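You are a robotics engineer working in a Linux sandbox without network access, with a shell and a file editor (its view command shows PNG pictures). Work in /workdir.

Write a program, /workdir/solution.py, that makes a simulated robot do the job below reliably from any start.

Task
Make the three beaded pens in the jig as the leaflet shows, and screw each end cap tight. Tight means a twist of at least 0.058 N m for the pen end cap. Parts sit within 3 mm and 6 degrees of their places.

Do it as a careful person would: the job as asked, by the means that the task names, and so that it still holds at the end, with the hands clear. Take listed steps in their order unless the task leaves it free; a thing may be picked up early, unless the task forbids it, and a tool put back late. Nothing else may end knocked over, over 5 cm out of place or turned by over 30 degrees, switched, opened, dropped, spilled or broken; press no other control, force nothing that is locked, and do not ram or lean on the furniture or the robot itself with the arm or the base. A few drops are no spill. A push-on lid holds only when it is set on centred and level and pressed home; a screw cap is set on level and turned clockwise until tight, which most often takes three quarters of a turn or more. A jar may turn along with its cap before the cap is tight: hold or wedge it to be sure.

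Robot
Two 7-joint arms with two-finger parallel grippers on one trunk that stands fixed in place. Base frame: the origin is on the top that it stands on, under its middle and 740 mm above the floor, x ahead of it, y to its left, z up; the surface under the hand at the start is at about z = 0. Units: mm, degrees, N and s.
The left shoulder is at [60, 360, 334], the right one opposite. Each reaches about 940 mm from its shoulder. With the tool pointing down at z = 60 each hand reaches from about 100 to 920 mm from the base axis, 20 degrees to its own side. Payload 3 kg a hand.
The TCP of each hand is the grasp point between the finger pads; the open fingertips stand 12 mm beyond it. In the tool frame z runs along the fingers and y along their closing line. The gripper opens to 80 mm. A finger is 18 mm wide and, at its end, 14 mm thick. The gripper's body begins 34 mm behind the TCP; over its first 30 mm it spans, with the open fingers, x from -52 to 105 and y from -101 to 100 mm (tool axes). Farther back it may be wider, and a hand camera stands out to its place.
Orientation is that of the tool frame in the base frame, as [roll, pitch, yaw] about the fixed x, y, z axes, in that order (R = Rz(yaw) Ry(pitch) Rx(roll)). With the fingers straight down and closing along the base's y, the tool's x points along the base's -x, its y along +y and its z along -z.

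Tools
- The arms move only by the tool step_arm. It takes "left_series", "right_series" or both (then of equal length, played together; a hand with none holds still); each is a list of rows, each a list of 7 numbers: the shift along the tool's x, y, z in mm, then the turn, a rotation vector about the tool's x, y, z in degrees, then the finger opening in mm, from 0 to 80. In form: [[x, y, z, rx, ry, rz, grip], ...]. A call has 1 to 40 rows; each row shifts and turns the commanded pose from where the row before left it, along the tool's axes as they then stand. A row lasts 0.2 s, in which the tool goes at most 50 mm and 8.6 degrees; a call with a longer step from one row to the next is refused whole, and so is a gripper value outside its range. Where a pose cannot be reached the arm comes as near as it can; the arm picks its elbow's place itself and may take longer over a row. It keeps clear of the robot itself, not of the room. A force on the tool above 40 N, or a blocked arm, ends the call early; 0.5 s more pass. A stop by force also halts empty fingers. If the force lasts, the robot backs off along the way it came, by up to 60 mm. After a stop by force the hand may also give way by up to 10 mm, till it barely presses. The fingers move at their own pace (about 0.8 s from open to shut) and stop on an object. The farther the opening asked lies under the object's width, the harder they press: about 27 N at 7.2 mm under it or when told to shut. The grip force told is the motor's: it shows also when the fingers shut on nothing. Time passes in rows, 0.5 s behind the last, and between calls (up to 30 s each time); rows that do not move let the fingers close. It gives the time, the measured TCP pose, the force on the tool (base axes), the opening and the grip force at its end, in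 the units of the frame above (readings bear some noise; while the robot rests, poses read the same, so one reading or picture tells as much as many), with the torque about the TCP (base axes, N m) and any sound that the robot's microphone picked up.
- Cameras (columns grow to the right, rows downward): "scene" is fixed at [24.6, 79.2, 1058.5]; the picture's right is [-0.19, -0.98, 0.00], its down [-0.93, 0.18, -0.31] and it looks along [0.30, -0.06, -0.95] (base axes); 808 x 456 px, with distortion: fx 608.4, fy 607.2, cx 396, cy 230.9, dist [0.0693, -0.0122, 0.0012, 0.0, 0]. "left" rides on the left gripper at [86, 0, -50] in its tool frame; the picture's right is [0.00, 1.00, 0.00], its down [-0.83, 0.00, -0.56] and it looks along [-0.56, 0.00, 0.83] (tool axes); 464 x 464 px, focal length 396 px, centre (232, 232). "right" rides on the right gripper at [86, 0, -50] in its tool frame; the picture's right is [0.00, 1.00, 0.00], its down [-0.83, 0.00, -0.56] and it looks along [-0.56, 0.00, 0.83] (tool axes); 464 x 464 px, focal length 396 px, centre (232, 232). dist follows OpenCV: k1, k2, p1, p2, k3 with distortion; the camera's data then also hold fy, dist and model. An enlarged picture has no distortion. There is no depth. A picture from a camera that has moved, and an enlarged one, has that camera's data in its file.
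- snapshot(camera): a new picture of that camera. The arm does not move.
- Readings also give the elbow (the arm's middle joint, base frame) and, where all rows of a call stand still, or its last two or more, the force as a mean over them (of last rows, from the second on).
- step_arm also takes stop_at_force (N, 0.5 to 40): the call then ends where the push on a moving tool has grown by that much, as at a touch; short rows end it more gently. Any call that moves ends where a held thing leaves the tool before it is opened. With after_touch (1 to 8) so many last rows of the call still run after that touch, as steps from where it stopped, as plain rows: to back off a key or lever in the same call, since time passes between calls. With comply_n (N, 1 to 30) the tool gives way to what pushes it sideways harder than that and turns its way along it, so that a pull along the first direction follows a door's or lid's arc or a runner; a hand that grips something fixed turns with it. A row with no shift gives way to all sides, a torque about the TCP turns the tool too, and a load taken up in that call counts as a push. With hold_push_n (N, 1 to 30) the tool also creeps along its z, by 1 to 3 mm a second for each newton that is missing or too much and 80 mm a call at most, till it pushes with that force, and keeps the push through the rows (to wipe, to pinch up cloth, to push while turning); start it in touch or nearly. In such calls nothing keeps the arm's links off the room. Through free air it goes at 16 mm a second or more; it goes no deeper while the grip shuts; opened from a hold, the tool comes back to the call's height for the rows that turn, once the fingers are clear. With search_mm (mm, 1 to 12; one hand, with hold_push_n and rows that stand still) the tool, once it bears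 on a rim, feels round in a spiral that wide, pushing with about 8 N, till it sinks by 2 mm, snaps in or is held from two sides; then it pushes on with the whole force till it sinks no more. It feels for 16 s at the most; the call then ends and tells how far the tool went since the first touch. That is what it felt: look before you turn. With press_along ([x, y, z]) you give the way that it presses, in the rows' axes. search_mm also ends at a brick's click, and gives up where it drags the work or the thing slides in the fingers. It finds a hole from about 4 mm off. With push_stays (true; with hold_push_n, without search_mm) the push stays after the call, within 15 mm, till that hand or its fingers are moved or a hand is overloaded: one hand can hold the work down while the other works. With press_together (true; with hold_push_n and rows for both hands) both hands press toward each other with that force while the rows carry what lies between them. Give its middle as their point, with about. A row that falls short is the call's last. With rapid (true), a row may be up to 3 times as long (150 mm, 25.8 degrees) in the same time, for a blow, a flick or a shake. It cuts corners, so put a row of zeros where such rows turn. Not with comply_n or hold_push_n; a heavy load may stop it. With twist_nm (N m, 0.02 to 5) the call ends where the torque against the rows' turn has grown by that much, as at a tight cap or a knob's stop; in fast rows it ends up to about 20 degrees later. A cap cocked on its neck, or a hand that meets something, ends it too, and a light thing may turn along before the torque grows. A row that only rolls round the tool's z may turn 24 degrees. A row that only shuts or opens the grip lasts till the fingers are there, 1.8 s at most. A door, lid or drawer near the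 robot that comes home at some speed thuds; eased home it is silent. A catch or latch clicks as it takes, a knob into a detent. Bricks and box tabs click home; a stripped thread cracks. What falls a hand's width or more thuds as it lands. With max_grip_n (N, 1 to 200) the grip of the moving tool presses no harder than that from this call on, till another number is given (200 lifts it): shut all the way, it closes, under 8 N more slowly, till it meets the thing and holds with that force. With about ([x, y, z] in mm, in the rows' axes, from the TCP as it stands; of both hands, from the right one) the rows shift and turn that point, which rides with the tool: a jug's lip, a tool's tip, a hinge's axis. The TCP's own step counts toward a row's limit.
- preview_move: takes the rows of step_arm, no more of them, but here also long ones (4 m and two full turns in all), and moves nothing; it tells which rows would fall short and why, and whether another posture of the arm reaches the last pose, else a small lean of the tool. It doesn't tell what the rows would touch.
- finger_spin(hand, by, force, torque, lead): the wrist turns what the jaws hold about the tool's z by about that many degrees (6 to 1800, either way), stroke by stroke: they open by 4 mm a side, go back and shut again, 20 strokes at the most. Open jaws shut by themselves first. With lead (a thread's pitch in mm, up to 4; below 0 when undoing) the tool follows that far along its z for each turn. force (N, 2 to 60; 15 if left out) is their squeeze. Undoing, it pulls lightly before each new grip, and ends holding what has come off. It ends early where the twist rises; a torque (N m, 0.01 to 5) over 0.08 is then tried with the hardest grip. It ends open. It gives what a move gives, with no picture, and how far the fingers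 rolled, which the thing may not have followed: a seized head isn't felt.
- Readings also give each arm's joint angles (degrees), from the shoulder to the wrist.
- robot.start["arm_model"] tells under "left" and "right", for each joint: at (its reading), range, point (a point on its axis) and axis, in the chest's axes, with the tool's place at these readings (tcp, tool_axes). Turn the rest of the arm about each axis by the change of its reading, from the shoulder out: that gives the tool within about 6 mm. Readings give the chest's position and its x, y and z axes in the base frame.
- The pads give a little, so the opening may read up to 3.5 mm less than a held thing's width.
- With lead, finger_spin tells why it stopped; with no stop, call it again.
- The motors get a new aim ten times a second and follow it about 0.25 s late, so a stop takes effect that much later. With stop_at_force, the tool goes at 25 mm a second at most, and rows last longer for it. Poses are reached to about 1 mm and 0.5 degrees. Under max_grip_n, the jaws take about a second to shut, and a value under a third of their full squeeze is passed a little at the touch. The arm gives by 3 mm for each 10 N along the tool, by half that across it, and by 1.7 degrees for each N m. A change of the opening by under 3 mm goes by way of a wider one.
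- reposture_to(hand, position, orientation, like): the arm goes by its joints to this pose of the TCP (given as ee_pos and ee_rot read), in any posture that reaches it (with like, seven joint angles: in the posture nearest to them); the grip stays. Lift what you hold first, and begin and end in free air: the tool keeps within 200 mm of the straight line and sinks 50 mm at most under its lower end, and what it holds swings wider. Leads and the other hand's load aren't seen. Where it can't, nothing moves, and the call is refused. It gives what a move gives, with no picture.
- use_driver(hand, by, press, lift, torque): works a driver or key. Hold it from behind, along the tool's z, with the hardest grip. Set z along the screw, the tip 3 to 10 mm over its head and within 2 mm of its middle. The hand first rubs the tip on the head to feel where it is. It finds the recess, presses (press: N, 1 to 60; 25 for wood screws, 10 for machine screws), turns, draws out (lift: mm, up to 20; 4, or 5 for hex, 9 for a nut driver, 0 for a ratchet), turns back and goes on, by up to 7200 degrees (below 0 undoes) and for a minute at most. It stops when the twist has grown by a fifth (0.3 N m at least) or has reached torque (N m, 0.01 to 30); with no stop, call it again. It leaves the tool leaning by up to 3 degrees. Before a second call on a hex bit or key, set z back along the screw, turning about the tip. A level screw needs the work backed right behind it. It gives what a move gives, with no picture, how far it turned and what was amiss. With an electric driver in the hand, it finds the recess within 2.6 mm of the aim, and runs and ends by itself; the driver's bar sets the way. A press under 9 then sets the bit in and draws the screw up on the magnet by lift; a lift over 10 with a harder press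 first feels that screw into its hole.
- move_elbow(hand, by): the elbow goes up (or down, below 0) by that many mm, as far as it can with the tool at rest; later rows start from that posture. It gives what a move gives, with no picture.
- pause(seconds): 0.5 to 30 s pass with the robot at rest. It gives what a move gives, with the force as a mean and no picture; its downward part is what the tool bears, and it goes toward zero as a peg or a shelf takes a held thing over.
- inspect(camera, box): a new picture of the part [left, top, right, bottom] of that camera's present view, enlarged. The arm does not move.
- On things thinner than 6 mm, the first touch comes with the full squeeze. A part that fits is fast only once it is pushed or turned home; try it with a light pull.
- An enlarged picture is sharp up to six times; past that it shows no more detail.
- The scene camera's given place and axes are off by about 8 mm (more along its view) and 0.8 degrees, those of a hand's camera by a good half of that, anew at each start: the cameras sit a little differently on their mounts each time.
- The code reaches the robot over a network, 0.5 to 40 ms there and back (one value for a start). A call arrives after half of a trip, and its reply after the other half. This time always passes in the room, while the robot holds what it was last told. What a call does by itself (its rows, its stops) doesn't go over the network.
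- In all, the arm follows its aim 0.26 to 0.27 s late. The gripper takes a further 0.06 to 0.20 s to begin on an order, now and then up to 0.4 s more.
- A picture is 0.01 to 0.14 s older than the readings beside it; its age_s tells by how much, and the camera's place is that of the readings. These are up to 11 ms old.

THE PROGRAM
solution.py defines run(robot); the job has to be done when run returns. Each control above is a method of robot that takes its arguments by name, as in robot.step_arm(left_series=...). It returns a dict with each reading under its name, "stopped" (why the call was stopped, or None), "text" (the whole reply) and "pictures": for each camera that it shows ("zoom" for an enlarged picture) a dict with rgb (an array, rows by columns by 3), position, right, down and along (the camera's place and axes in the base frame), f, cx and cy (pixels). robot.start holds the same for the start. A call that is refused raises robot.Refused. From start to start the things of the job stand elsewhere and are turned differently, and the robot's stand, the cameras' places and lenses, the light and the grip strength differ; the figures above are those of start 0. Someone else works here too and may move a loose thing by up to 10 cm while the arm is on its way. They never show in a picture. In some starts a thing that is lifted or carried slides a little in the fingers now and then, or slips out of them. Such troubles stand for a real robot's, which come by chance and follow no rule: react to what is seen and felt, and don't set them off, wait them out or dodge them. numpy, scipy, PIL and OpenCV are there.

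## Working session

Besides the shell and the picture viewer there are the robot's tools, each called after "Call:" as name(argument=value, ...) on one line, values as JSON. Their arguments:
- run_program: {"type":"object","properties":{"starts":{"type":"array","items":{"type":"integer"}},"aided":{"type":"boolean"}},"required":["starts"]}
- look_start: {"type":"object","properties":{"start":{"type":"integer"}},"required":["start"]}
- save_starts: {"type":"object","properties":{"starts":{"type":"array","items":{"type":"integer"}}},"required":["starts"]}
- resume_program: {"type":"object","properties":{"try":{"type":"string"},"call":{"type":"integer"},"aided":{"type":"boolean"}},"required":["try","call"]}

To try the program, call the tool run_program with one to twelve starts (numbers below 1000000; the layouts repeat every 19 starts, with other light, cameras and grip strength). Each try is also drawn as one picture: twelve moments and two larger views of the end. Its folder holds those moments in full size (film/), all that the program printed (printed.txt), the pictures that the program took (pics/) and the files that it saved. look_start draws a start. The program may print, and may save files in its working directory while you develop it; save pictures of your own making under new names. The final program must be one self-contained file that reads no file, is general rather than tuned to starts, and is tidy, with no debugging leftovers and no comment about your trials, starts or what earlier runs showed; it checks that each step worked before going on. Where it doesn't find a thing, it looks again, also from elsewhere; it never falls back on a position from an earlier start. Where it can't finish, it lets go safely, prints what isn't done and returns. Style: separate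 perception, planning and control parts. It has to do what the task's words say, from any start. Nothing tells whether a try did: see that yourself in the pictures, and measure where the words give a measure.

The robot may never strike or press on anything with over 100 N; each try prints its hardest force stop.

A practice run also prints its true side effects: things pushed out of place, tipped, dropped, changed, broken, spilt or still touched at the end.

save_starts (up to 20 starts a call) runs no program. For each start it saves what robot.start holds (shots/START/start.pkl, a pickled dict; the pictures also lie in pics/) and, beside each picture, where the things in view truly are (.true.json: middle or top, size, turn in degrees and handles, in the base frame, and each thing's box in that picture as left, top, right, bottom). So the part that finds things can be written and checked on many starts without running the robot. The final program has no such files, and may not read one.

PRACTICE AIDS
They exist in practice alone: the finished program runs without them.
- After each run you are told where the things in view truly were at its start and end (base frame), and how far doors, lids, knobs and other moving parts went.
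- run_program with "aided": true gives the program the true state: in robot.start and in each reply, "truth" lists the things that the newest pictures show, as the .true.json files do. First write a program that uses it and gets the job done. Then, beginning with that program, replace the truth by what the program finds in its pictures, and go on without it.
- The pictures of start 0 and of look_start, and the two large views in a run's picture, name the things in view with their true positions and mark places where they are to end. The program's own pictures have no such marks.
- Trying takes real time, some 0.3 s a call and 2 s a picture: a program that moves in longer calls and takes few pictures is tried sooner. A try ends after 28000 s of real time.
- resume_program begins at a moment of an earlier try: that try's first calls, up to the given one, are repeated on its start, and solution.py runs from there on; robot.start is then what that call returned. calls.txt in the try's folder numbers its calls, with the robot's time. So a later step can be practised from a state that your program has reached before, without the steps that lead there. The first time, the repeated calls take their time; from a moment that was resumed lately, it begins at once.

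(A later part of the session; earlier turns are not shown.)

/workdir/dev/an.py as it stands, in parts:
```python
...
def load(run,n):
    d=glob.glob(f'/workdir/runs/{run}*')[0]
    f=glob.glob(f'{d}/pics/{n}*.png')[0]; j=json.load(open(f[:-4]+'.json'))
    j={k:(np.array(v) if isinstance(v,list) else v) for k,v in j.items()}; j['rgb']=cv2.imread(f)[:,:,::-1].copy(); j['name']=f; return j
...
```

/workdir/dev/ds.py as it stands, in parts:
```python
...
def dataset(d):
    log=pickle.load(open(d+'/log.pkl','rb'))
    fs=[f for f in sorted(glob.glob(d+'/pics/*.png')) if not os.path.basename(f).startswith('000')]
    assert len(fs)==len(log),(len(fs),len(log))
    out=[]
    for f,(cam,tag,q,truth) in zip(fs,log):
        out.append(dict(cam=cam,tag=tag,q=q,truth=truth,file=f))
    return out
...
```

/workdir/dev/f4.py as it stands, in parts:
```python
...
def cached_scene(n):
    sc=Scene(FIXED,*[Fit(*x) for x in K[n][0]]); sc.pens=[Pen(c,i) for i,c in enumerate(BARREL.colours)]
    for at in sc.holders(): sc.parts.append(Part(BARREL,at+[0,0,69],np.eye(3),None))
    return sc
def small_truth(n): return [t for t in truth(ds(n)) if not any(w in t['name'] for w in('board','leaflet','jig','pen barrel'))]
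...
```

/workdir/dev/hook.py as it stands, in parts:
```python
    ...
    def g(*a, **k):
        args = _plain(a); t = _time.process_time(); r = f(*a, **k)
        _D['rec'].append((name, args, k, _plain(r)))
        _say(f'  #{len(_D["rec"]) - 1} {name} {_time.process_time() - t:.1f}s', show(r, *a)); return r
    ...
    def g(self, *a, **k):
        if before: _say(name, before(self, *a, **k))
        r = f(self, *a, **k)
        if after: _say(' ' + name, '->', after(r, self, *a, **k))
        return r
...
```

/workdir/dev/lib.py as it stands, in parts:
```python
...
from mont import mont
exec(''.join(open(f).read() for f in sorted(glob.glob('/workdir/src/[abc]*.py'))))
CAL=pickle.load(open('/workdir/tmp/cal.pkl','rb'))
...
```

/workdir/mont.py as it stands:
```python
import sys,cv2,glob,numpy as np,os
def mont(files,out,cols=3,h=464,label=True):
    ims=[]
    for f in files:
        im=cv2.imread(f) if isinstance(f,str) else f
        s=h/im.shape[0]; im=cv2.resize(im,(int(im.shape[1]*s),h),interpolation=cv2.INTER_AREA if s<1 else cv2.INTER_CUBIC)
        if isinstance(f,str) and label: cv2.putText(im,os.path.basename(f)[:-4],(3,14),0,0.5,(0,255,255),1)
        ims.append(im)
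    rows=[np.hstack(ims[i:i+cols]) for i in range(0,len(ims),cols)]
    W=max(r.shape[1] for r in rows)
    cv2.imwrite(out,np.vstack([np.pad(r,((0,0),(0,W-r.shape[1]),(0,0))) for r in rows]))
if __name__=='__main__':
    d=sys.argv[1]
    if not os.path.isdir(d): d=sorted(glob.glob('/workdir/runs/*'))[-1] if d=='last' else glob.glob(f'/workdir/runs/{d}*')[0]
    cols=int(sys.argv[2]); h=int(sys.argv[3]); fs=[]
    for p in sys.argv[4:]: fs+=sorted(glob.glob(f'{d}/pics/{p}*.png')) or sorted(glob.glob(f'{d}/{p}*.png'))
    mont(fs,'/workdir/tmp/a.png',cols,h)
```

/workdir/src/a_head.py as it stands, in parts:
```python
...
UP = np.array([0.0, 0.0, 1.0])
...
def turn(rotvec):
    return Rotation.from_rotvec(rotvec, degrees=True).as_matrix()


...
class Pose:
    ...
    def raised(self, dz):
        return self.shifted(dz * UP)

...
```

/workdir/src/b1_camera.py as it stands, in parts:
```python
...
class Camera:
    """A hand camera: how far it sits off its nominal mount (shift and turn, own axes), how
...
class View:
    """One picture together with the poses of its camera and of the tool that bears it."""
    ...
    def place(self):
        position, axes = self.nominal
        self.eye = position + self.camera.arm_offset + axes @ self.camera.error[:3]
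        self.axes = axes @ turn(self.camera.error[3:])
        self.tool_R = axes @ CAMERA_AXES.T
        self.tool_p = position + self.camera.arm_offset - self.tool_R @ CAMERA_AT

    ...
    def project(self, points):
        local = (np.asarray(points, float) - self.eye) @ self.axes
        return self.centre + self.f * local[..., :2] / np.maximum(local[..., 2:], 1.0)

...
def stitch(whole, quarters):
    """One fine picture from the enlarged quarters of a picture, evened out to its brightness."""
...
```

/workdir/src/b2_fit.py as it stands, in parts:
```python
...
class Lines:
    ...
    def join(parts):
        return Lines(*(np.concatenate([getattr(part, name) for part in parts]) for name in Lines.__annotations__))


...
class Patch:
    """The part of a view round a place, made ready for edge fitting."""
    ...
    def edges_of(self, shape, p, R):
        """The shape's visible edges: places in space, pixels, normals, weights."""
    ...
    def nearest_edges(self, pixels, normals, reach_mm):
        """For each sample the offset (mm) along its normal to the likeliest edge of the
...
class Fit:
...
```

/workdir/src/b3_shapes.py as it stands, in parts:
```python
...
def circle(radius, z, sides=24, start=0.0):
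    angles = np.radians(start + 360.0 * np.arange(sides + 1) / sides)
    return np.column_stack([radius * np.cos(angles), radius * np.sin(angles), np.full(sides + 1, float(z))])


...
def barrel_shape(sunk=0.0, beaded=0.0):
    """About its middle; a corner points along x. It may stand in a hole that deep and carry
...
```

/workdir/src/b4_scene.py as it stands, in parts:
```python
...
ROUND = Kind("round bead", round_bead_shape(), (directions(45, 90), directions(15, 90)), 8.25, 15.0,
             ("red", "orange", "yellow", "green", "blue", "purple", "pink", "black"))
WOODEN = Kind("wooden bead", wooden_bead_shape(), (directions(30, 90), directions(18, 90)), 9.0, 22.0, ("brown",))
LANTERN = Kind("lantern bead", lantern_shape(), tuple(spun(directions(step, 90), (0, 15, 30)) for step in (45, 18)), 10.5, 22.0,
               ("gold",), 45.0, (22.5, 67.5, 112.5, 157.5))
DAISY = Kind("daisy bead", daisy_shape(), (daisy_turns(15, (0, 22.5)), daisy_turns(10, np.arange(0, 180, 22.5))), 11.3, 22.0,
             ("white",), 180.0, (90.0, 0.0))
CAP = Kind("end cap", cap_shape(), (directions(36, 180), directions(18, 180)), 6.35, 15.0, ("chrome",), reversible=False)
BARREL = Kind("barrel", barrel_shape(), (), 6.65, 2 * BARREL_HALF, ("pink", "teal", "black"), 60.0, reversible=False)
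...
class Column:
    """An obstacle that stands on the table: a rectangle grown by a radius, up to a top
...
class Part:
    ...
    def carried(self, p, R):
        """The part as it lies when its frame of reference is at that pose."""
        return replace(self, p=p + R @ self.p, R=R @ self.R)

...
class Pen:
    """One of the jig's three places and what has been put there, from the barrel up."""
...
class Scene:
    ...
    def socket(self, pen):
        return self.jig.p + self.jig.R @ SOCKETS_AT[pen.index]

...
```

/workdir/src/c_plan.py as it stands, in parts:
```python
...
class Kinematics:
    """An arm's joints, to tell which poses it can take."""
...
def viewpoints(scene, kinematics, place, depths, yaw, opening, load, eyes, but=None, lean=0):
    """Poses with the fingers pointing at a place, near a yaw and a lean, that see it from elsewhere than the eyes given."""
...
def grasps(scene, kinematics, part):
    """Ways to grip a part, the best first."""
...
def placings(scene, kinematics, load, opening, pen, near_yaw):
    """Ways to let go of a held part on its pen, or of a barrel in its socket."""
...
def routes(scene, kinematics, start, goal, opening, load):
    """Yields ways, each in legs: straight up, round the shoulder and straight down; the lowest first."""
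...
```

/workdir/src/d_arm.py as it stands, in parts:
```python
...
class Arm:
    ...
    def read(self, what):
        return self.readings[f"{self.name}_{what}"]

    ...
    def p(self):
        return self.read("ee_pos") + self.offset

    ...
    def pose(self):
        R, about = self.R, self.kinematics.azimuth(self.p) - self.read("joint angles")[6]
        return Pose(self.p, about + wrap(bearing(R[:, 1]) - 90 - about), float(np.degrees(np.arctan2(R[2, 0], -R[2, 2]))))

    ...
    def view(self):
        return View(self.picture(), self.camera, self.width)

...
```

```bash
cd /workdir && cat > dev/p1.py <<'E'
import os; os.environ['OMP_NUM_THREADS']='1'; os.environ['OPENBLAS_NUM_THREADS']='1'
exec(open('/workdir/dev/f4.py').read().split("if __name__=='__main__':\n  FAINT")[0])
def kins(n):
    s=pickle.load(open(f'shots/{n}/start.pkl','rb'))
    return [Kinematics(s['arm_model'][h],np.array(s['chest position']),np.transpose(s['chest axes'])) for h in('left','right')]
def kind_of(name): return next(k for w,k in(('round',ROUND),('wooden',WOODEN),('lantern',LANTERN),('daisy',DAISY),('cap',CAP)) if w in name)
def full_scene(n):
    sc=cached_scene(n); out=[]
    for t in small_truth(n):
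        k=kind_of(t['name']); q=Part(k,np.array(t['centre']),turn(t['yaw']*UP)@turn([t['tilt'],0,0]),None,0.7); sc.parts.append(q); out.append((t['name'],q))
    return sc,out
if __name__=='__main__':
  for n in map(int,sys.argv[1:]):
    sc,P=full_scene(n); KK=kins(n); P+=[('barrel',q) for q in sc.parts[:3]]
    pen=sc.pens[1]
    for name,q in P:
        if 'yellow' in name or 'black bead' in name: continue
        o=f'{n} {name[-12:]:12s} {q.p[:2].round()} {q.lean:.0f}: '
        pen.barrel=None if q.kind is BARREL else Part(BARREL,sc.socket(pen)+[0,0,33],np.eye(3),None)
        for k in KK:
            t0=time.time(); g=next(grasps(sc,k,q),None); t1=time.time()
            if not g: o+=f'none {t1-t0:.1f}s | '; continue
            pl=next(placings(sc,k,g.load,g.opening,pen,g.pose.yaw),None); t2=time.time()
            v=next(viewpoints(sc,k,q.p if q.kind is not BARREL else q.tip,(110,180,260),0,20,None,[],q),None); t3=time.time()
            r=pl and next(routes(sc,k,g.pose.raised(30),pl.pose.raised(50),g.opening,g.load),None); t4=time.time()
            o+=f'c{g.cost:.1f} y{g.pose.yaw:.0f} t{g.pose.tilt} z{g.pose.p[2]:.1f} d{int(g.direct)} -> '+(f'y{pl.pose.yaw:.0f} t{pl.pose.tilt:.0f}' if pl else 'NOPL')+(f' v{v.cost:.1f}' if v else ' NOVIEW')+(f' h{r[0][0].p[2]:.0f}' if r else ' NOROUTE')+' %.1f %.1f %.1f %.1f | '%(t1-t0,t2-t1,t3-t2,t4-t3)
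        print(o)
E
python3 dev/p1.py 4 10
```

```text
4 d green bead [392. 273.] 0: c0.0 y45 t0 z21.7 d1 -> y-60 t0 v0.0 h204 0.4 0.1 0.1 0.0 | c1.2 y105 t0 z21.7 d1 -> y105 t0 v0.0 h204 0.3 0.0 0.1 0.0 | 
4 daisy bead   [204. 165.] 0: c1.5 y-63 t0 z14.0 d1 -> y3 t0 v1.6 h200 0.1 0.0 0.1 0.0 | c1.2 y207 t12 z15.3 d1 -> y93 t12 v0.0 h201 0.1 0.0 0.1 0.0 | 
4 nd pink bead [361. 482.] 0: c0.0 y60 t0 z13.7 d1 -> y105 t0 v0.0 h204 0.4 0.1 0.1 0.0 | none 2.5s | 
4  orange bead [483. 337.] 45: c1.8 y99 t0 z13.7 d1 -> y105 t-45 v0.0 h201 0.4 0.1 0.1 0.0 | c22.1 y180 t12 z15.3 d0 -> y180 t3 v1.3 h204 0.8 0.0 0.1 0.0 | 
4  barrel bead [203.  71.] 0: c0.6 y-15 t0 z14.0 d1 -> y-45 t0 v0.0 h200 0.4 0.1 0.1 0.0 | c0.2 y15 t0 z14.0 d1 -> y30 t0 v0.0 h200 0.3 0.1 0.1 0.0 | 
4 nd blue bead [304. 497.] 0: c0.3 y75 t0 z13.7 d1 -> y105 t0 v0.0 h204 0.4 0.1 0.1 0.1 | none 1.9s | 
4 und red bead [261. 382.] 81: c6.0 y-25 t0 z21.7 d1 -> y-30 t81 v1.2 h223 0.3 0.2 0.1 0.1 | c6.4 y155 t0 z21.7 d1 -> y150 t-81 v0.0 h198 0.3 0.2 0.2 0.1 | 
4 lantern bead [339. 345.] 0: c0.5 y130 t0 z22.0 d1 -> y116 t0 v0.0 h200 0.3 0.1 0.2 0.0 | c2.0 y130 t0 z22.0 d1 -> y116 t0 v0.0 h200 0.2 0.0 0.1 0.0 | 
4  purple bead [216. 273.] 81: c6.4 y-18 t24 z16.3 d1 -> y-75 t-75 v1.3 NOROUTE 0.3 0.1 0.1 0.2 | c4.7 y162 t0 z13.7 d1 -> y165 t-81 v0.2 h201 0.2 0.1 0.1 0.0 | 
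4 pen end cap  [181. -43.] 0: c4.3 y105 t0 z13.7 d1 -> y105 t0 v1.2 h209 0.3 0.0 0.1 0.0 | c0.0 y90 t0 z13.7 d1 -> y90 t0 v0.0 h209 0.2 0.0 0.1 0.0 | 
4 pen end cap  [ 276. -114.] 0: c10.4 y-30 t24 z24.3 d0 -> y-45 t0 v1.3 h210 0.5 0.0 0.1 0.0 | c0.1 y15 t0 z21.7 d1 -> y30 t0 v0.0 h209 0.3 0.0 0.1 0.0 | 
4 pen end cap  [ 387. -296.] 0: c5.9 y105 t0 z13.7 d1 -> y105 t0 v1.2 h209 0.3 0.0 0.1 0.0 | c0.0 y60 t0 z13.7 d1 -> y60 t0 v0.5 h209 0.2 0.0 0.1 0.0 | 
4 barrel       [ 380. -234.] 0: c0.6 y-45 t0 z126.0 d1 -> y-42 t0 v0.0 h295 0.3 0.0 0.1 0.1 | c0.0 y60 t0 z126.0 d1 -> y63 t0 v0.0 h295 0.2 0.0 0.1 0.1 | 
4 barrel       [ 380. -174.] 0: c0.0 y-15 t0 z126.0 d1 -> y-72 t0 v0.0 h295 0.2 0.0 0.1 0.1 | c0.0 y75 t0 z126.0 d1 -> y78 t0 v0.0 h295 0.3 0.0 0.1 0.1 | 
4 barrel       [ 380. -114.] 0: c0.0 y-15 t0 z126.0 d1 -> y-72 t0 v0.0 h295 0.3 0.0 0.1 0.1 | c0.0 y90 t0 z126.0 d1 -> y93 t0 v0.0 h295 0.2 0.0 0.1 0.1 | 
10 d green bead [381. -13.] 44: none 2.0s | none 1.4s | 
10 daisy bead   [260. 135.] 0: c0.5 y6 t0 z22.0 d1 -> NOPL v0.0 NOROUTE 0.1 0.0 0.1 0.0 | c0.6 y186 t0 z22.0 d1 -> y50 t0 v0.0 h225 0.1 0.0 0.1 0.1 | 
10 nd pink bead [308. 166.] 0: c0.0 y60 t0 z21.7 d1 -> y90 t0 v0.0 h204 0.3 0.1 0.1 0.0 | c0.0 y90 t0 z21.7 d1 -> y90 t0 v0.0 h204 0.2 0.1 0.1 0.0 | 
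10  orange bead [225. 289.] 0: c2.0 y15 t0 z13.7 d1 -> y90 t0 v1.3 h379 0.2 0.1 0.1 0.1 | c0.5 y120 t0 z13.7 d1 -> y120 t0 v0.2 h204 0.2 0.1 0.1 0.0 | 
10  barrel bead [312. 199.] 0: c0.0 y45 t0 z22.0 d1 -> y90 t0 v0.0 h200 0.3 0.1 0.1 0.0 | c0.0 y45 t0 z22.0 d1 -> y45 t0 v0.0 h200 0.2 0.1 0.1 0.0 | 
10 nd blue bead [150. 256.] 0: c6.8 y-90 t35 z16.7 d1 -> y-45 t35 v2.6 h382 0.7 0.1 0.3 0.1 | c1.7 y120 t-12 z15.3 d1 -> y135 t-12 v1.6 h380 0.2 0.1 0.1 0.1 | 
10 und red bead [364. 151.] 0: c0.0 y15 t0 z21.7 d1 -> y90 t0 v0.0 h204 0.3 0.1 0.1 0.0 | c0.0 y45 t0 z21.7 d1 -> y45 t0 v0.0 h204 0.2 0.1 0.1 0.0 | 
10 lantern bead [150.  61.] 54: c5.1 y1 t24 z16.3 d1 -> y-18 t76 v1.3 h202 0.2 0.1 0.1 0.0 | c3.0 y181 t0 z13.7 d1 -> y162 t-52 v0.2 h199 0.1 0.1 0.1 0.0 | 
10  purple bead [ 375. -187.] 0: c1.0 y-15 t0 z13.7 d1 -> y90 t0 v0.2 h204 0.3 0.1 0.2 0.1 | c0.0 y15 t0 z13.7 d1 -> y15 t0 v0.0 h204 0.3 0.1 0.1 0.1 | 
10 pen end cap  [371. -54.] 0: c0.0 y15 t0 z13.7 d1 -> y90 t0 v0.0 h209 0.4 0.1 0.1 0.0 | c0.1 y15 t0 z13.7 d1 -> y15 t0 v0.0 h209 0.2 0.0 0.1 0.0 | 
10 pen end cap  [ 240. -375.] 0: c16.2 y-30 t12 z23.3 d0 -> y90 t0 v2.3 h359 1.3 0.0 0.2 0.1 | c2.0 y30 t0 z21.7 d1 -> y30 t0 v2.3 h359 0.3 0.0 0.2 0.1 | 
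10 pen end cap  [ 379. -496.] 161: none 0.5s | c22.6 y-45 t45 z16.5 d0 -> NOPL v0.0 NOROUTE 0.1 0.0 0.1 0.0 | 
10 barrel       [ 330. -436.] 0: c4.4 y-45 t-12 z126.0 d1 -> NOPL v3.2 NOROUTE 0.3 0.1 0.2 0.0 | c0.3 y30 t0 z126.0 d1 -> y20 t0 v0.0 h295 0.2 0.0 0.1 0.1 | 
10 barrel       [ 330. -376.] 0: c3.5 y0 t12 z126.0 d1 -> NOPL v1.2 NOROUTE 0.2 0.0 0.1 0.0 | c1.6 y45 t12 z126.0 d1 -> y35 t12 v0.0 h295 0.2 0.0 0.1 0.1 | 
10 barrel       [ 330. -316.] 0: c2.6 y-90 t12 z126.0 d1 -> NOPL v1.2 NOROUTE 0.4 0.0 0.1 0.0 | c0.4 y60 t0 z126.0 d1 -> y50 t0 v1.0 h295 0.2 0.0 0.1 0.0 | 
```

Call:
run_program(starts=[0,2], aided=true)

```text
start 0: the program ran to its end; ended at 319 s after 277 calls; force stops 0; side effects: none; picture: runs/015_start0/film.png
truly, at the start (base frame, mm): pen beading jig middle [335.0, 10.0, 24.0], turned -90.0 degrees; pink pen barrel middle [380.0, -225.0, 77.0], turned -90.0 degrees; round green bead middle [211.0, 199.0, 7.0], turned 166.0 degrees; daisy bead middle [447.0, 333.0, 11.0], turned -155.0 degrees; round pink bead middle [189.0, 296.0, 7.0], turned -101.0 degrees; teal pen barrel middle [380.0, -285.0, 77.0], turned -90.0 degrees; round orange bead middle [220.0, 130.0, 7.0], turned 119.0 degrees; wooden barrel bead middle [195.0, -9.0, 11.0], turned 16.0 degrees; round blue bead middle [344.0, 284.0, 15.0], turned -63.0 degrees; black pen barrel middle [380.0, -165.0, 77.0], turned -90.0 degrees; round red bead middle [390.0, 422.0, 7.0], turned 56.0 degrees; gold lantern bead middle [213.0, 395.0, 11.0], turned -13.0 degrees; round purple bead middle [416.0, 111.0, 7.0], turned -123.0 degrees; pen end cap middle [260.0, 2.0, 8.0], turned -157.0 degrees; pen end cap middle [205.0, -112.0, 8.0], turned 154.0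 degrees; pen end cap middle [460.0, -444.0, 8.0], turned 122.0 degrees
truly, at the end (base frame, mm): pen beading jig middle [335.0, 10.0, 24.0], turned -90.0 degrees; pink pen barrel middle [343.0, 70.0, 81.0], turned 30.0 degrees; round green bead middle [211.0, 199.0, 7.0], turned 166.0 degrees; daisy bead middle [447.0, 333.0, 11.0], turned -155.0 degrees; round pink bead middle [189.0, 296.0, 7.0], turned -101.0 degrees; teal pen barrel middle [228.0, 3.0, 6.0], turned -60.0 degrees; round orange bead middle [220.0, 130.0, 7.0], turned 119.0 degrees; wooden barrel bead middle [195.0, -9.0, 11.0], turned 16.0 degrees; round blue bead middle [344.0, 284.0, 15.0], turned -63.0 degrees; black pen barrel middle [380.0, -165.0, 77.0], turned -90.0 degrees; round red bead middle [390.0, 422.0, 7.0], turned 56.0 degrees; gold lantern bead middle [213.0, 395.0, 11.0], turned -13.0 degrees; round purple bead middle [416.0, 111.0, 7.0], turned -123.0 degrees; pen end cap middle [260.0, 2.0, 8.0], turned -157.0 degrees; pen end cap middle [460.0, -444.0, 8.0], turned 122.0 degrees; round black bead middle [275.0, 237.0, 20.0], turned -90.0 degrees

start 2: the program ran to its end; ended at 326 s after 281 calls; force stops 0; side effects: none; picture: runs/015_start2/film.png
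truly, at the start (base frame, mm): pen beading jig middle [239.0, -44.0, 24.0], turned 103.0 degrees; pink pen barrel middle [380.0, -275.0, 77.0], turned -90.0 degrees; round green bead middle [292.0, 343.0, 7.0], turned 24.0 degrees; daisy bead middle [198.0, 188.0, 11.0], turned -161.0 degrees; round pink bead middle [339.0, -41.0, 7.0], turned -174.0 degrees; teal pen barrel middle [380.0, -335.0, 77.0], turned -90.0 degrees; round orange bead middle [196.0, 289.0, 7.0], turned -39.0 degrees; wooden barrel bead middle [209.0, 134.0, 11.0], turned 65.0 degrees; round blue bead middle [424.0, -6.0, 7.0], turned -27.0 degrees; black pen barrel middle [380.0, -215.0, 77.0], turned -90.0 degrees; round red bead middle [239.0, 377.0, 7.0], turned -77.0 degrees; gold lantern bead middle [180.0, 242.0, 11.0], turned -114.0 degrees; round purple bead middle [373.0, 251.0, 15.0], turned 62.0 degrees; pen end cap middle [396.0, -81.0, 8.0], turned -123.0 degrees; pen end cap middle [304.0, -253.0, 16.0], turned 103.0 degrees; pen end cap middle [534.0, -363.0, 8.0], turned 38.0 degrees
truly, at the end (base frame, mm): pen beading jig middle [239.0, -44.0, 24.0], turned 103.0 degrees; round green bead middle [292.0, 343.0, 7.0], turned 24.0 degrees; daisy bead middle [198.0, 188.0, 11.0], turned -161.0 degrees; round pink bead middle [339.0, -41.0, 7.0], turned -174.0 degrees; teal pen barrel middle [99.0, 160.0, 6.0], turned 76.0 degrees; round orange bead middle [196.0, 289.0, 7.0], turned -39.0 degrees; wooden barrel bead middle [209.0, 134.0, 11.0], turned 65.0 degrees; round blue bead middle [424.0, -6.0, 7.0], turned -27.0 degrees; round red bead middle [239.0, 377.0, 7.0], turned -77.0 degrees; gold lantern bead middle [180.0, 242.0, 11.0], turned -114.0 degrees; round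 purple bead middle [373.0, 251.0, 15.0], turned 62.0 degrees; pen end cap middle [396.0, -81.0, 8.0], turned -123.0 degrees; pen end cap middle [534.0, -363.0, 8.0], turned 38.0 degrees; round black bead middle [275.0, 187.0, 20.0], turned -90.0 degrees; bead peg board middle [335.0, 215.0, 13.0], turned -90.0 degrees; round yellow bead middle [395.0, 299.0, 20.0], turned -90.0 degrees
```

```bash
cd /workdir; cut -c1-230 runs/015_start0/log.txt; cut -c1-400 runs/015_start0/printed.txt
```

```text
   0     0 sweep_table (0, 0, 0)
  79    86   #0 measure_barrel 0.4s 3v barrel [ 380.  -285.1   76.5] lean 0.2 yaw 1.4 sup 0.54 tip [ 380.2 -285.3  145.5] <teal barrel err [-0.  -0.1 -0.5] yaw -90 tilt 0>
  79    86   #1 measure_barrel 0.3s 2v barrel [ 380.1 -225.3   76.8] lean 0.1 yaw 4.6 sup 0.53 tip [ 380.3 -225.3  145.8] <pink barrel err [ 0.1 -0.3 -0.2] yaw -90 tilt 0>
  79    86   #2 measure_barrel 0.4s 3v barrel [ 380.4 -165.3   76.6] lean 0.1 yaw 1.0 sup 0.49 tip [ 380.5 -165.1  145.6] <black barrel err [ 0.4 -0.3 -0.4] yaw -90 tilt 0>
  79    86   #3 find_small_parts 20.8s woo0.77(195,-9) rou0.75(390,422) rou0.72(396,349) rou0.72(220,130) rou0.71(275,237) rou0.71(189,296) rou0.70(416,111) rou0.68(211,199) rou0.67(345,284) lan0.63(214,395) end0.63(460,-444) end0
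  79    86  survey -> jig  [335.  10.  -0.] lean 0.0 yaw -90.1 sup 0.67 leaflet  [475.1 -13.4   0. ] lean 0.0 yaw 1.0 sup 0.55 [[5.71, 1.13, 3.07, 0.05, 0.01, 0.5, -0.14, 0.26, -0.26], [-0.09, 2.78, 7.22, -0.07, 0.17, 0.12, 0.14, 
  81   119   #4 measure_socket 0.1s 1v  [343.7  70.1  48. ] lean 0.0 yaw -0.1 sup 0.79 moved [ 0.6  0.2 -0. ]
  82   119   #5 measure_socket 0.1s 1v  [343.7  10.3  48. ] lean 0.0 yaw -0.8 sup 0.78 moved [0.7 0.3 0. ]
  83   119   #6 measure_socket 0.1s 1v  [343.5 -49.5  48.3] lean 0.0 yaw -0.9 sup 0.76 moved [0.6 0.6 0.3]
  85   125   #7 measure_socket 0.1s 1v  [343.1  69.7  48.6] lean 0.0 yaw -0.0 sup 0.80 moved [ 0.  -0.2  0.6]
  86   125   #8 measure_socket 0.1s 1v  [343.   10.1  48.4] lean 0.0 yaw 0.1 sup 0.82 moved [-0.   0.1  0.4]
  87   125   #9 measure_socket 0.1s 1v  [342.9 -49.5  48.5] lean 0.0 yaw 0.3 sup 0.77 moved [0.  0.6 0.5]
  89   130   #10 measure_socket 0.1s 1v  [343.4  69.2  48.4] lean 0.0 yaw -0.2 sup 0.87 moved [ 0.3 -0.8  0.4]
  90   130   #11 measure_socket 0.1s 1v  [343.5   9.6  48.4] lean 0.0 yaw 0.1 sup 0.78 moved [ 0.5 -0.4  0.4]
  91   130   #12 measure_socket 0.1s 1v  [343.7 -49.9  48.6] lean 0.0 yaw -0.0 sup 0.78 moved [0.8 0.2 0.6]
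  93   135   #13 measure_socket 0.2s 1v  [343.1  69.5  48. ] lean 0.0 yaw -1.3 sup 0.77 moved [ 0.1 -0.4 -0. ]
  94   135   #14 measure_socket 0.1s 1v  [343.8   9.9  48.5] lean 0.0 yaw -0.2 sup 0.84 moved [ 0.8 -0.   0.5]
  95   135   #15 measure_socket 0.1s 1v  [343.8 -49.5  48.6] lean 0.0 yaw 0.3 sup 0.84 moved [0.9 0.6 0.6]
  97   142   #16 measure_socket 0.1s 1v  [342.9  69.2  48.4] lean 0.0 yaw -0.4 sup 0.86 moved [-0.2 -0.7  0.4]
  98   142   #17 measure_socket 0.1s 1v  [342.7   9.5  48.5] lean 0.0 yaw -0.2 sup 0.84 moved [-0.2 -0.4  0.5]
  99   142   #18 measure_socket 0.1s 1v  [342.9 -49.9  48.3] lean 0.0 yaw -0.2 sup 0.74 moved [-0.1  0.1  0.3]
 101   148   #19 measure_socket 0.1s 1v  [342.9  69.6  48.1] lean 0.0 yaw -0.4 sup 0.73 moved [-0.1 -0.3  0.1]
 102   148   #20 measure_socket 0.1s 1v  [342.9   9.8  48.1] lean 0.0 yaw -0.9 sup 0.65 moved [-0.1 -0.1  0.1]
 103   148   #21 measure_socket 0.1s 1v  [343.1 -50.1  48.3] lean 0.0 yaw 0.3 sup 0.67 moved [ 0.2 -0.1  0.3]
 103   148   #22 calibrate_near 0.2s 18 res 0.07 err [0.39, 2.87, 6.88, -0.02, -0.07, 0.36] off [-0.09, -0.22, 0.4]
 106   163   #23 measure_socket 0.1s 1v  [344.1  10.   48.1] lean 0.0 yaw 0.1 sup 0.82 moved [1.1 0.  0.1]
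 107   163   #24 measure_socket 0.1s 1v  [344.  -49.8  48.1] lean 0.0 yaw 0.1 sup 0.81 moved [1.1 0.2 0.1]
 109   167   #25 measure_socket 0.1s 1v  [343.3  69.4  48. ] lean 0.0 yaw 0.1 sup 0.84 moved [ 0.2 -0.5  0. ]
 110   167   #26 measure_socket 0.1s 1v  [342.8   9.6  47.7] lean 0.0 yaw 0.1 sup 0.71 moved [-0.2 -0.3 -0.3]
 111   167   #27 measure_socket 0.1s 1v  [343.2 -50.1  48.3] lean 0.0 yaw 0.2 sup 0.80 moved [ 0.3 -0.1  0.3]
 113   172   #28 measure_socket 0.1s 1v  [343.9  68.8  48.4] lean 0.0 yaw -0.0 sup 0.88 moved [ 0.8 -1.2  0.4]
 114   172   #29 measure_socket 0.1s 1v  [344.    9.3  48.1] lean 0.0 yaw 0.5 sup 0.78 moved [ 1.  -0.6  0.1]
 115   172   #30 measure_socket 0.1s 1v  [343.8 -50.4  48.4] lean 0.0 yaw -0.1 sup 0.86 moved [ 0.9 -0.3  0.4]
 115   172   NOWAY left [342.9   9.9  98. ] yaw 49 tilt 0 -> [359.7 -38.6 189. ] yaw 109 tilt -20 [ 83  13 -30 146  16  23  88]
 115   172   NOWAY left [342.9   9.9  98. ] yaw 49 tilt 0 -> [375.3 -29.9 189. ] yaw 129 tilt -20 [ 83  13 -30 146  16  23  88]
 115   172   NOWAY left [342.9   9.9  98. ] yaw 49 tilt 0 -> [386.9 -16.5 189. ] yaw 149 tilt -20 [ 83  13 -30 146  16  23  88]
 115   172   NOWAY left [342.9   9.9  98. ] yaw 49 tilt 0 -> [366.3 -58.  245.3] yaw 109 tilt -20 [ 83  13 -30 146  16  23  88]
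 115   172   NOWAY left [342.9   9.9  98. ] yaw 49 tilt 0 -> [388.2 -45.9 245.3] yaw 129 tilt -20 [ 83  13 -30 146  16  23  88]
 117   179   #31 measure_socket 0.1s 1v  [342.6  69.2  48. ] lean 0.0 yaw 0.2 sup 0.82 moved [-0.5 -0.7 -0. ]
 118   179   #32 measure_socket 0.1s 1v  [342.6   9.5  47.9] lean 0.0 yaw 0.3 sup 0.84 moved [-0.4 -0.4 -0.1]
 119   179   #33 measure_socket 0.1s 1v  [342.6 -50.2  47.5] lean 0.0 yaw 0.2 sup 0.81 moved [-0.3 -0.1 -0.5]
 121   186   #34 measure_socket 0.1s 1v  [343.5  70.   48.5] lean 0.0 yaw -0.5 sup 0.74 moved [0.4 0.1 0.5]
 122   186   #35 measure_socket 0.1s 1v  [343.5  10.4  48.3] lean 0.0 yaw 0.0 sup 0.80 moved [0.5 0.4 0.3]
 122   186   #36 calibrate_near 0.1s 13 res 0.07 err [7.02, 1.43, 1.66, 0.04, -0.15, 0.21] off [-0.59, 0.22, -0.99]
 122   186 fit ======== pink barrel -> pink  real 202 cpu 43
 128   202   #37 measure_barrel 0.8s 2v barrel [ 379.9 -225.3   76.9] lean 0.1 yaw 3.2 sup 0.68 tip [ 379.8 -225.4  145.9] <pink barrel err [-0.1 -0.3 -0.1] yaw -90 tilt 0>
 131   207   #38 measure_again 0.0s sup 0.53 moved [-0.1 -0.1 -0. ] tip [-0.3 -0.4 -0. ] <pink barrel err [-0.2 -0.3 -0.2] yaw -90 tilt 0>
 140   219   #39 measure_load 0.1s sup 0.61 at [-3.5 -0.2 51.2] axis [   1    0 -100] moved [-3.4 -0.2  2.3] <pink barrel err [ 1.5  2.1 -2.9] yaw -90 tilt 0>
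 140   219  pick -> right [ 379.8 -225.3  125.9] yaw 49 tilt 0 cost 0.0 direct True width 2.6 of 3.0 F 26.7 q [-16 -23  44 164  28  36 -45]
 144   229   #40 measure_socket 0.2s 2v  [343.   70.1  48.2] lean 0.0 yaw 0.0 sup 0.70 moved [-0.1  0.2  0.2]
 145   229   #41 measure_load 0.1s sup 0.50 at [-4.5 -0.2 53.6] axis [  -3    0 -100] moved [-1.   0.   2.4] <pink barrel err [-4.1  0.4 -5.2] yaw 30 tilt 0>
 147   232   #42 measure_load 0.1s sup 0.55 at [-4.6 -0.2 53.5] axis [   0    0 -100] moved [-0.   0.1 -0.1] <pink barrel err [-3.9  0.7 -4.5] yaw 28 tilt 2>
 149   234   #43 measure_load 0.1s sup 0.55 at [-4.9 -0.2 53.7] axis [   1    0 -100] moved [-0.3 -0.   0.2] <pink barrel err [-3.5  1.2 -5.2] yaw 28 tilt 0>
 149   234 enter goal [347.5  68.7 134.5] yaw 166 tilt 0 mouth [343.   70.1  48.2]
 157   245  enter -> True [ 1.1  0.2 -2.3] F [-1.2, -0.3, 1.3]
 163   252   #44 measure_barrel 0.7s 2v barrel [342.7  70.1  80.6] lean 0.3 yaw -0.7 sup 0.64 tip [342.9  69.9 149.6] <pink barrel err [-0.3  0.1 -0.4] yaw 30 tilt 0>
 163   252 fit ======== teal barrel -> teal  real 274 cpu 47
 167   260   #45 measure_barrel 0.6s 2v barrel [ 379.8 -285.1   76.9] lean 0.1 yaw -5.3 sup 0.65 tip [ 379.9 -285.2  145.9] <teal barrel err [-0.2 -0.1 -0.1] yaw -90 tilt 0>
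 174   268   #46 measure_again 0.0s sup 0.61 moved [ 0.4  0.  -0. ] tip [ 0.3 -0.1 -0. ] <teal barrel err [ 0.2 -0.1 -0.1] yaw -90 tilt 0>
 183   280   #47 measure_load 0.1s sup 0.57 at [-2.1 -0.1 50.6] axis [   0    0 -100] moved [-2.2 -0.1  2. ] <teal barrel err [-0.5  1.5 -2.3] yaw -90 tilt 0>
 183   280  pick -> right [ 379.9 -285.2  125.9] yaw 90 tilt 0 cost 0.0 direct True width 2.4 of 3.0 F 26.3 q [ -28  -29   49  166   36   39 -101]
 187   290   #48 measure_socket 0.2s 2v  [343.   10.1  47.8] lean 0.0 yaw -0.1 sup 0.69 moved [-0.   0.1 -0.2]
 188   290   #49 measure_load 0.1s sup 0.56 at [-3.5 -0.2 52.4] axis [  -4    0 -100] moved [-1.4 -0.1  1.8] <teal barrel err [-3.6 -1.8 -3.9] yaw 30 tilt 0>
 190   294   #50 measure_load 0.1s sup 0.57 at [-4.4 -0.2 53.9] axis [  -4    0 -100] moved [-0.9  0.1  1.5] <teal barrel err [-3.9  2.  -5.3] yaw -27 tilt 2>
 192   296   #51 measure_load 0.1s sup 0.57 at [-5.1 -0.2 54.9] axis [  -7    0 -100] moved [-0.7 -0.   0.9] <teal barrel err [-5.1  2.4 -6.7] yaw -29 tilt 2>
 194   297   #52 measure_load 0.1s sup 0.57 at [-5.5 -0.2 55.3] axis [  -4    0 -100] moved [-0.4  0.   0.4] <teal barrel err [-5.   3.5 -6.1] yaw -29 tilt 4>
 194   297 recover SETBACK <run_path>.Setback: as it is held, it cannot be put on
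 200   311  set_down -> [198.9  53.1 162.4] yaw 120 tilt -2
 205   319 Traceback (most recent call last):
  File "solution.py", line 2047, in run
    try: _run(robot)
         ~~~~^^^^^^^
  File "solution.py", line 1951, in run
    if len(pen.stack) < count or not assembly.fit(pen, kind, colour):
                                     ~~~~~~~~~~~~^^^^^^^^^^^^^^^^^^^
  File "solution.py", line 2019, in g
    r = f(self, *a, **k)
  File "solution.py", line 1764, in fit
    arm, part = self.cell.find(kind, colour)
                ~~~~~~~~~~~~~~^^^^^^^^^^^^^^
  File "solution.py", line 1703, in find
    seen = self.examine(arm, part)
  File "solution.py", line 1679, in examine
    seen = views and measure_barrel(views, foot, bearing(part.R[:, 0]), HOLDER_TOP - BOARD_TOP)
                     ~~~~~~~~~~~~~~^^^^^^^^^^^^^^^^^^^^^^^^^^^^^^^^^^^^^^^^^^^^^^^^^^^^^^^^^^^^
  File "solution.py", line 2003, in g
    args = _plain(a); t = _time.process_time(); r = f(*a, **k)
                                                    ~^^^^^^^^^
  File "solution.py", line 1003, in measure_barrel
    patches = [Patch(view, foot + (sunk / 2 + BARREL_HALF + 10) * UP, 55) for view in views]
               ~~~~~^^^^^^^^^^^^^^^^^^^^^^^^^^^^^^^^^^^^^^^^^^^^^^^^^^^^^
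  File "solution.py", line 358, in __init__
    self.rgb = cv2.resize(crop, None, fx=self.zoom, fy=self.zoom, interpolation=cv2.INTER_AREA)
               ~~~~~~~~~~^^^^^^^^^^^^^^^^^^^^^^^^^^^^^^^^^^^^^^^^^^^^^^^^^^^^^^^^^^^^^^^^^^^^^^
cv2.error: OpenCV(4.12.0) /io/opencv/modules/imgproc/src/resize.cpp:4211: error: (-215:Assertion failed) inv_scale_x > 0 in function 'resize'


 205   319 END real 344 cpu 51
teal barrel: as it is held, it cannot be put on
^^
  File "solution.py", line 1003, in measure_barrel
    patches = [Patch(view, foot + (sunk / 2 + BARREL_HALF + 10) * UP, 55) for view in views]
               ~~~~~^^^^^^^^^^^^^^^^^^^^^^^^^^^^^^^^^^^^^^^^^^^^^^^^^^^^^
  File "solution.py", line 358, in __init__
    self.rgb = cv2.resize(crop, None, fx=self.zoom, fy=self.zoom, interpolation=cv2.INTER_AREA)
               ~~~~~~~~~~^^^^^^^^^^^^^^^^^^^^^^^^^^^^^^^^^^^^^^^^^^^^^^^^^^^^^^^^^^^^^^^^^^^^^^
cv2.error: OpenCV(4.12.0) /io/opencv/modules/imgproc/src/resize.cpp:4211: error: (-215:Assertion failed) inv_scale_x > 0 in function 'resize'


                                                                                                                                                                                                                                                                                                                                                                                                                
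```

```bash
cd /workdir && cat > dev/rec.py <<'E'
import os; os.environ['OMP_NUM_THREADS']='1'; os.environ['OPENBLAS_NUM_THREADS']='1'
import sys,time,glob,pickle; sys.path.insert(0,'/workdir')
from mont import mont
exec(''.join(open(f).read() for f in sorted(glob.glob('/workdir/src/[abc]*.py'))))
np.set_printoptions(precision=2, suppress=True, linewidth=200)
KINDS={k.name:k for k in (ROUND,WOODEN,LANTERN,DAISY,CAP,BARREL)}
class Run:
    def __init__(s,d):
        s.dir=d if os.path.isdir(d) else glob.glob(f'/workdir/runs/{d}')[0]
        s.rec=pickle.load(open(s.dir+'/rec.pkl','rb'))
        s.files=[f for f in sorted(glob.glob(s.dir+'/pics/*.png'),key=lambda f:int(os.path.basename(f).split('_')[0])) if not os.path.basename(f).startswith('000_')]
    def rgb(s,i): return cv2.imread(s.files[i-1])[:,:,::-1].copy()
    def load(s,x):
        if isinstance(x,(list,tuple)): return [s.load(y) for y in x]
        if not isinstance(x,dict): return x
        if 'view' in x:
            v=View.__new__(View); i=x['view']; v.rgb=s.rgb(i)
            if x['size']>v.rgb.shape[0]: v.rgb=stitch({'rgb':s.rgb(i-1)},[{'rgb':s.rgb(i+k)} for k in range(4)])['rgb']
            v.camera=Camera(); vars(v.camera).update(x['cam']); v.opening,v.f,v.centre,v.nominal,v.truth=x['opening'],x['f'],x['centre'],x['nominal'],x['truth']; v.file=s.files[i-1]; v.place(); return v
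        if 'part' in x: return Part(KINDS[x['part']],x['p'],x['R'],x['hsv'],x['support'])
        if 'fit' in x: return Fit(x['p'],x['R'],x['support'])
        if 'kind' in x: return KINDS[x['kind']]
        if 'pen' in x: return Pen(x['pen'],x['index'],s.load(x['stack']),s.load(x['barrel']))
        if 'camera' in x: c=Camera(); vars(c).update(x['camera']); return c
        if 'scene' in x: return Scene([Column(np.array([60,360.]),400,72,(0,23)),Column(np.array([60,-360.]),400,72,(0,23)),Column(np.array([4,0.]),400,50)],**{k:s.load(v) for k,v in x['scene'].items()})
        return x
    def get(s,i): n,a,k,r=s.rec[i]; return s.load(a),k,s.load(r)
    def of(s,name): return [i for i,r in enumerate(s.rec) if r[0]==name]
def runs(pat): return [Run(d) for d in sorted(glob.glob(f'/workdir/runs/{pat}')) if os.path.exists(d+'/rec.pkl')]
def draw(shape,view,p,R,reach,size=464,centre=None,dots=True):
    centre=p if centre is None else centre
    patch=Patch(view,centre,reach); s=size/(2*reach/patch.mm_per_px); c=patch.project(centre)
    M=np.array([[s,0,size/2-s*c[0]],[0,s,size/2-s*c[1]]]); im=cv2.warpAffine(patch.rgb[:,:,::-1].copy(),M,(size,size),flags=cv2.INTER_CUBIC)
    at,px,nr,w=patch.edges_of(shape,p,R)
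    if len(at) and dots:
        o,wo=patch.nearest_edges(px,nr,0.22)
        for q,x in zip((px-c)*s+size/2,wo): cv2.circle(im,(int(q[0]*16),int(q[1]*16)),12,(0,int(255*x),int(255*(1-x))),-1,cv2.LINE_AA,4)
    return im
def truth_near(view,p,word=''):
    T=[t for t in view.truth if word in t['name'] and not any(w in t['name'] for w in('board','leaflet','jig'))]
    return min(T,key=lambda t:np.linalg.norm(np.array(t['centre'])-p)) if T else None
E
python3 - <<'E'
exec(open('/workdir/dev/rec.py').read())
r=Run('015_start0'); ims=[]
for i in (39,41,49):
    (load,v),k,res=r.get(i); ims.append(v.file)
for i in (37,44):
    a,k,res=r.get(i); ims+=[draw(barrel_shape(a[3]),v,res.p,res.R,50,centre=res.p+30*UP) for v in a[0]][:2 if i==44 else 1]
mont(ims,'tmp/a.png',3,520)
s=pickle.load(open('shots/0/start.pkl','rb')); print(s['arm_model']['right'])
E
```

```text
{'at': [4.42, -6.0, 4.02, 123.93, 0.48, 62.06, 8.2], 'range': [[-164.0, 164.0], [-99.0, 99.0], [-164.0, 164.0], [6.0, 174.0], [-164.0, 164.0], [-33.0, 179.0], [-209.0, 119.0]], 'point': [[60.0, -360.0, 0.0], [60.0, -360.0, 0.0], [27.0, -362.5, 314.3], [108.2, -350.5, 322.9], [482.1, -295.9, 215.9], [482.1, -295.9, 215.9], [569.2, -283.3, 108.9]], 'axis': [[0.0, 0.0, 1.0], [-0.0771, 0.997, 0.0], [-0.1043, -0.0081, 0.9945], [-0.1465, 0.9892, -0.0073], [0.8744, 0.126, -0.4686], [-0.1426, 0.9898, 0.0], [0.0, 0.0, -1.0]], 'slides': [False, False, False, False, False, False, False], 'tcp': [569.2, -283.4, 8.9], 'tool_axes': [[-1.0, 0.0, 0.0], [0.0, 1.0, 0.0], [0.0, 0.0, -1.0]]}
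```

View /workdir/tmp/a.png

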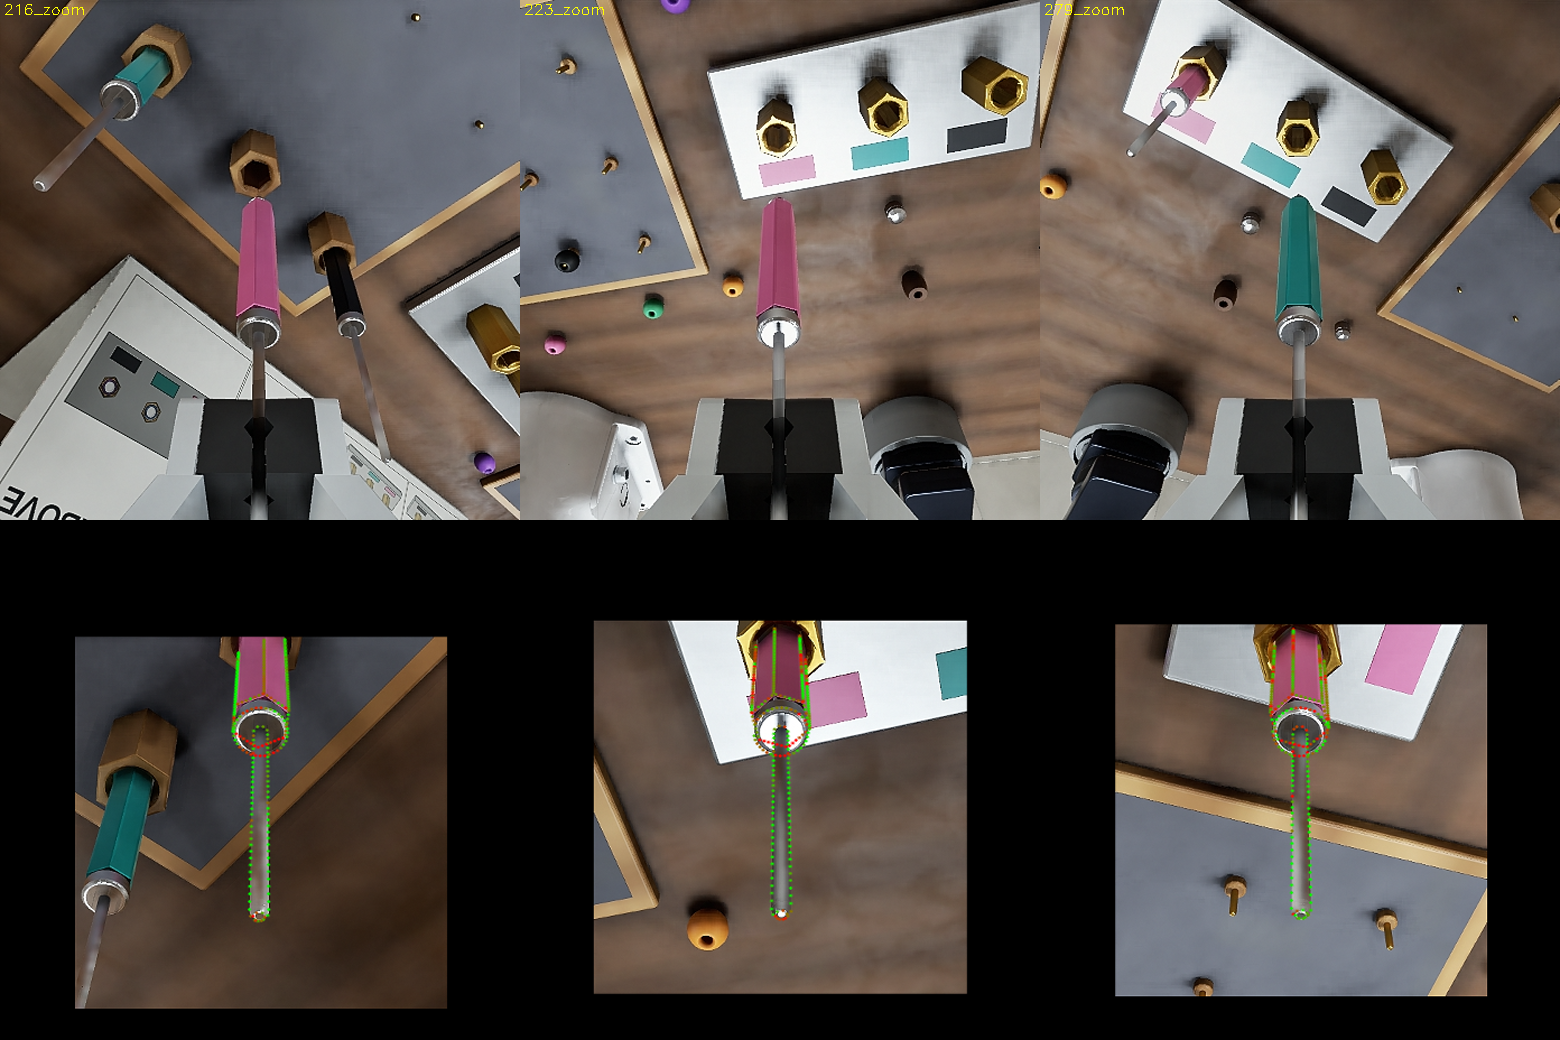

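```bash
cd /workdir && python3 - <<'E'
exec(open('/workdir/dev/rec.py').read())
ims=[]
for run,i in (('015_start0',39),('015_start0',47)):
    r=Run(run); (load,v),k,res=r.get(i); load=replace(load,p=np.array([0,-0.15,49.]))
    q=load.carried(v.tool_p,v.tool_R); print(load.p,load.axis)
    for h,reach in ((8,12),(-60,12)):
        ims.append(draw(barrel_shape(),v,q.p,q.R,reach,400,q.p+h*q.axis))
r=Run('015_start0')
for i in (37,44):
    a,k,res=r.get(i); t=truth_near(a[0][0],res.p); R=turn((t['yaw']+90)*UP)
    for v in a[0]:
        ims+=[draw(barrel_shape(a[3]),v,res.p,R,h,400,res.p+z*UP) for z,h in((8,12),(67,6))]
mont(ims,'tmp/a.png',4,400)
E
```

```text
[ 0.   -0.15 49.  ] [ 0. -0. -1.]
[ 0.   -0.15 49.  ] [ 0. -0. -1.]
```

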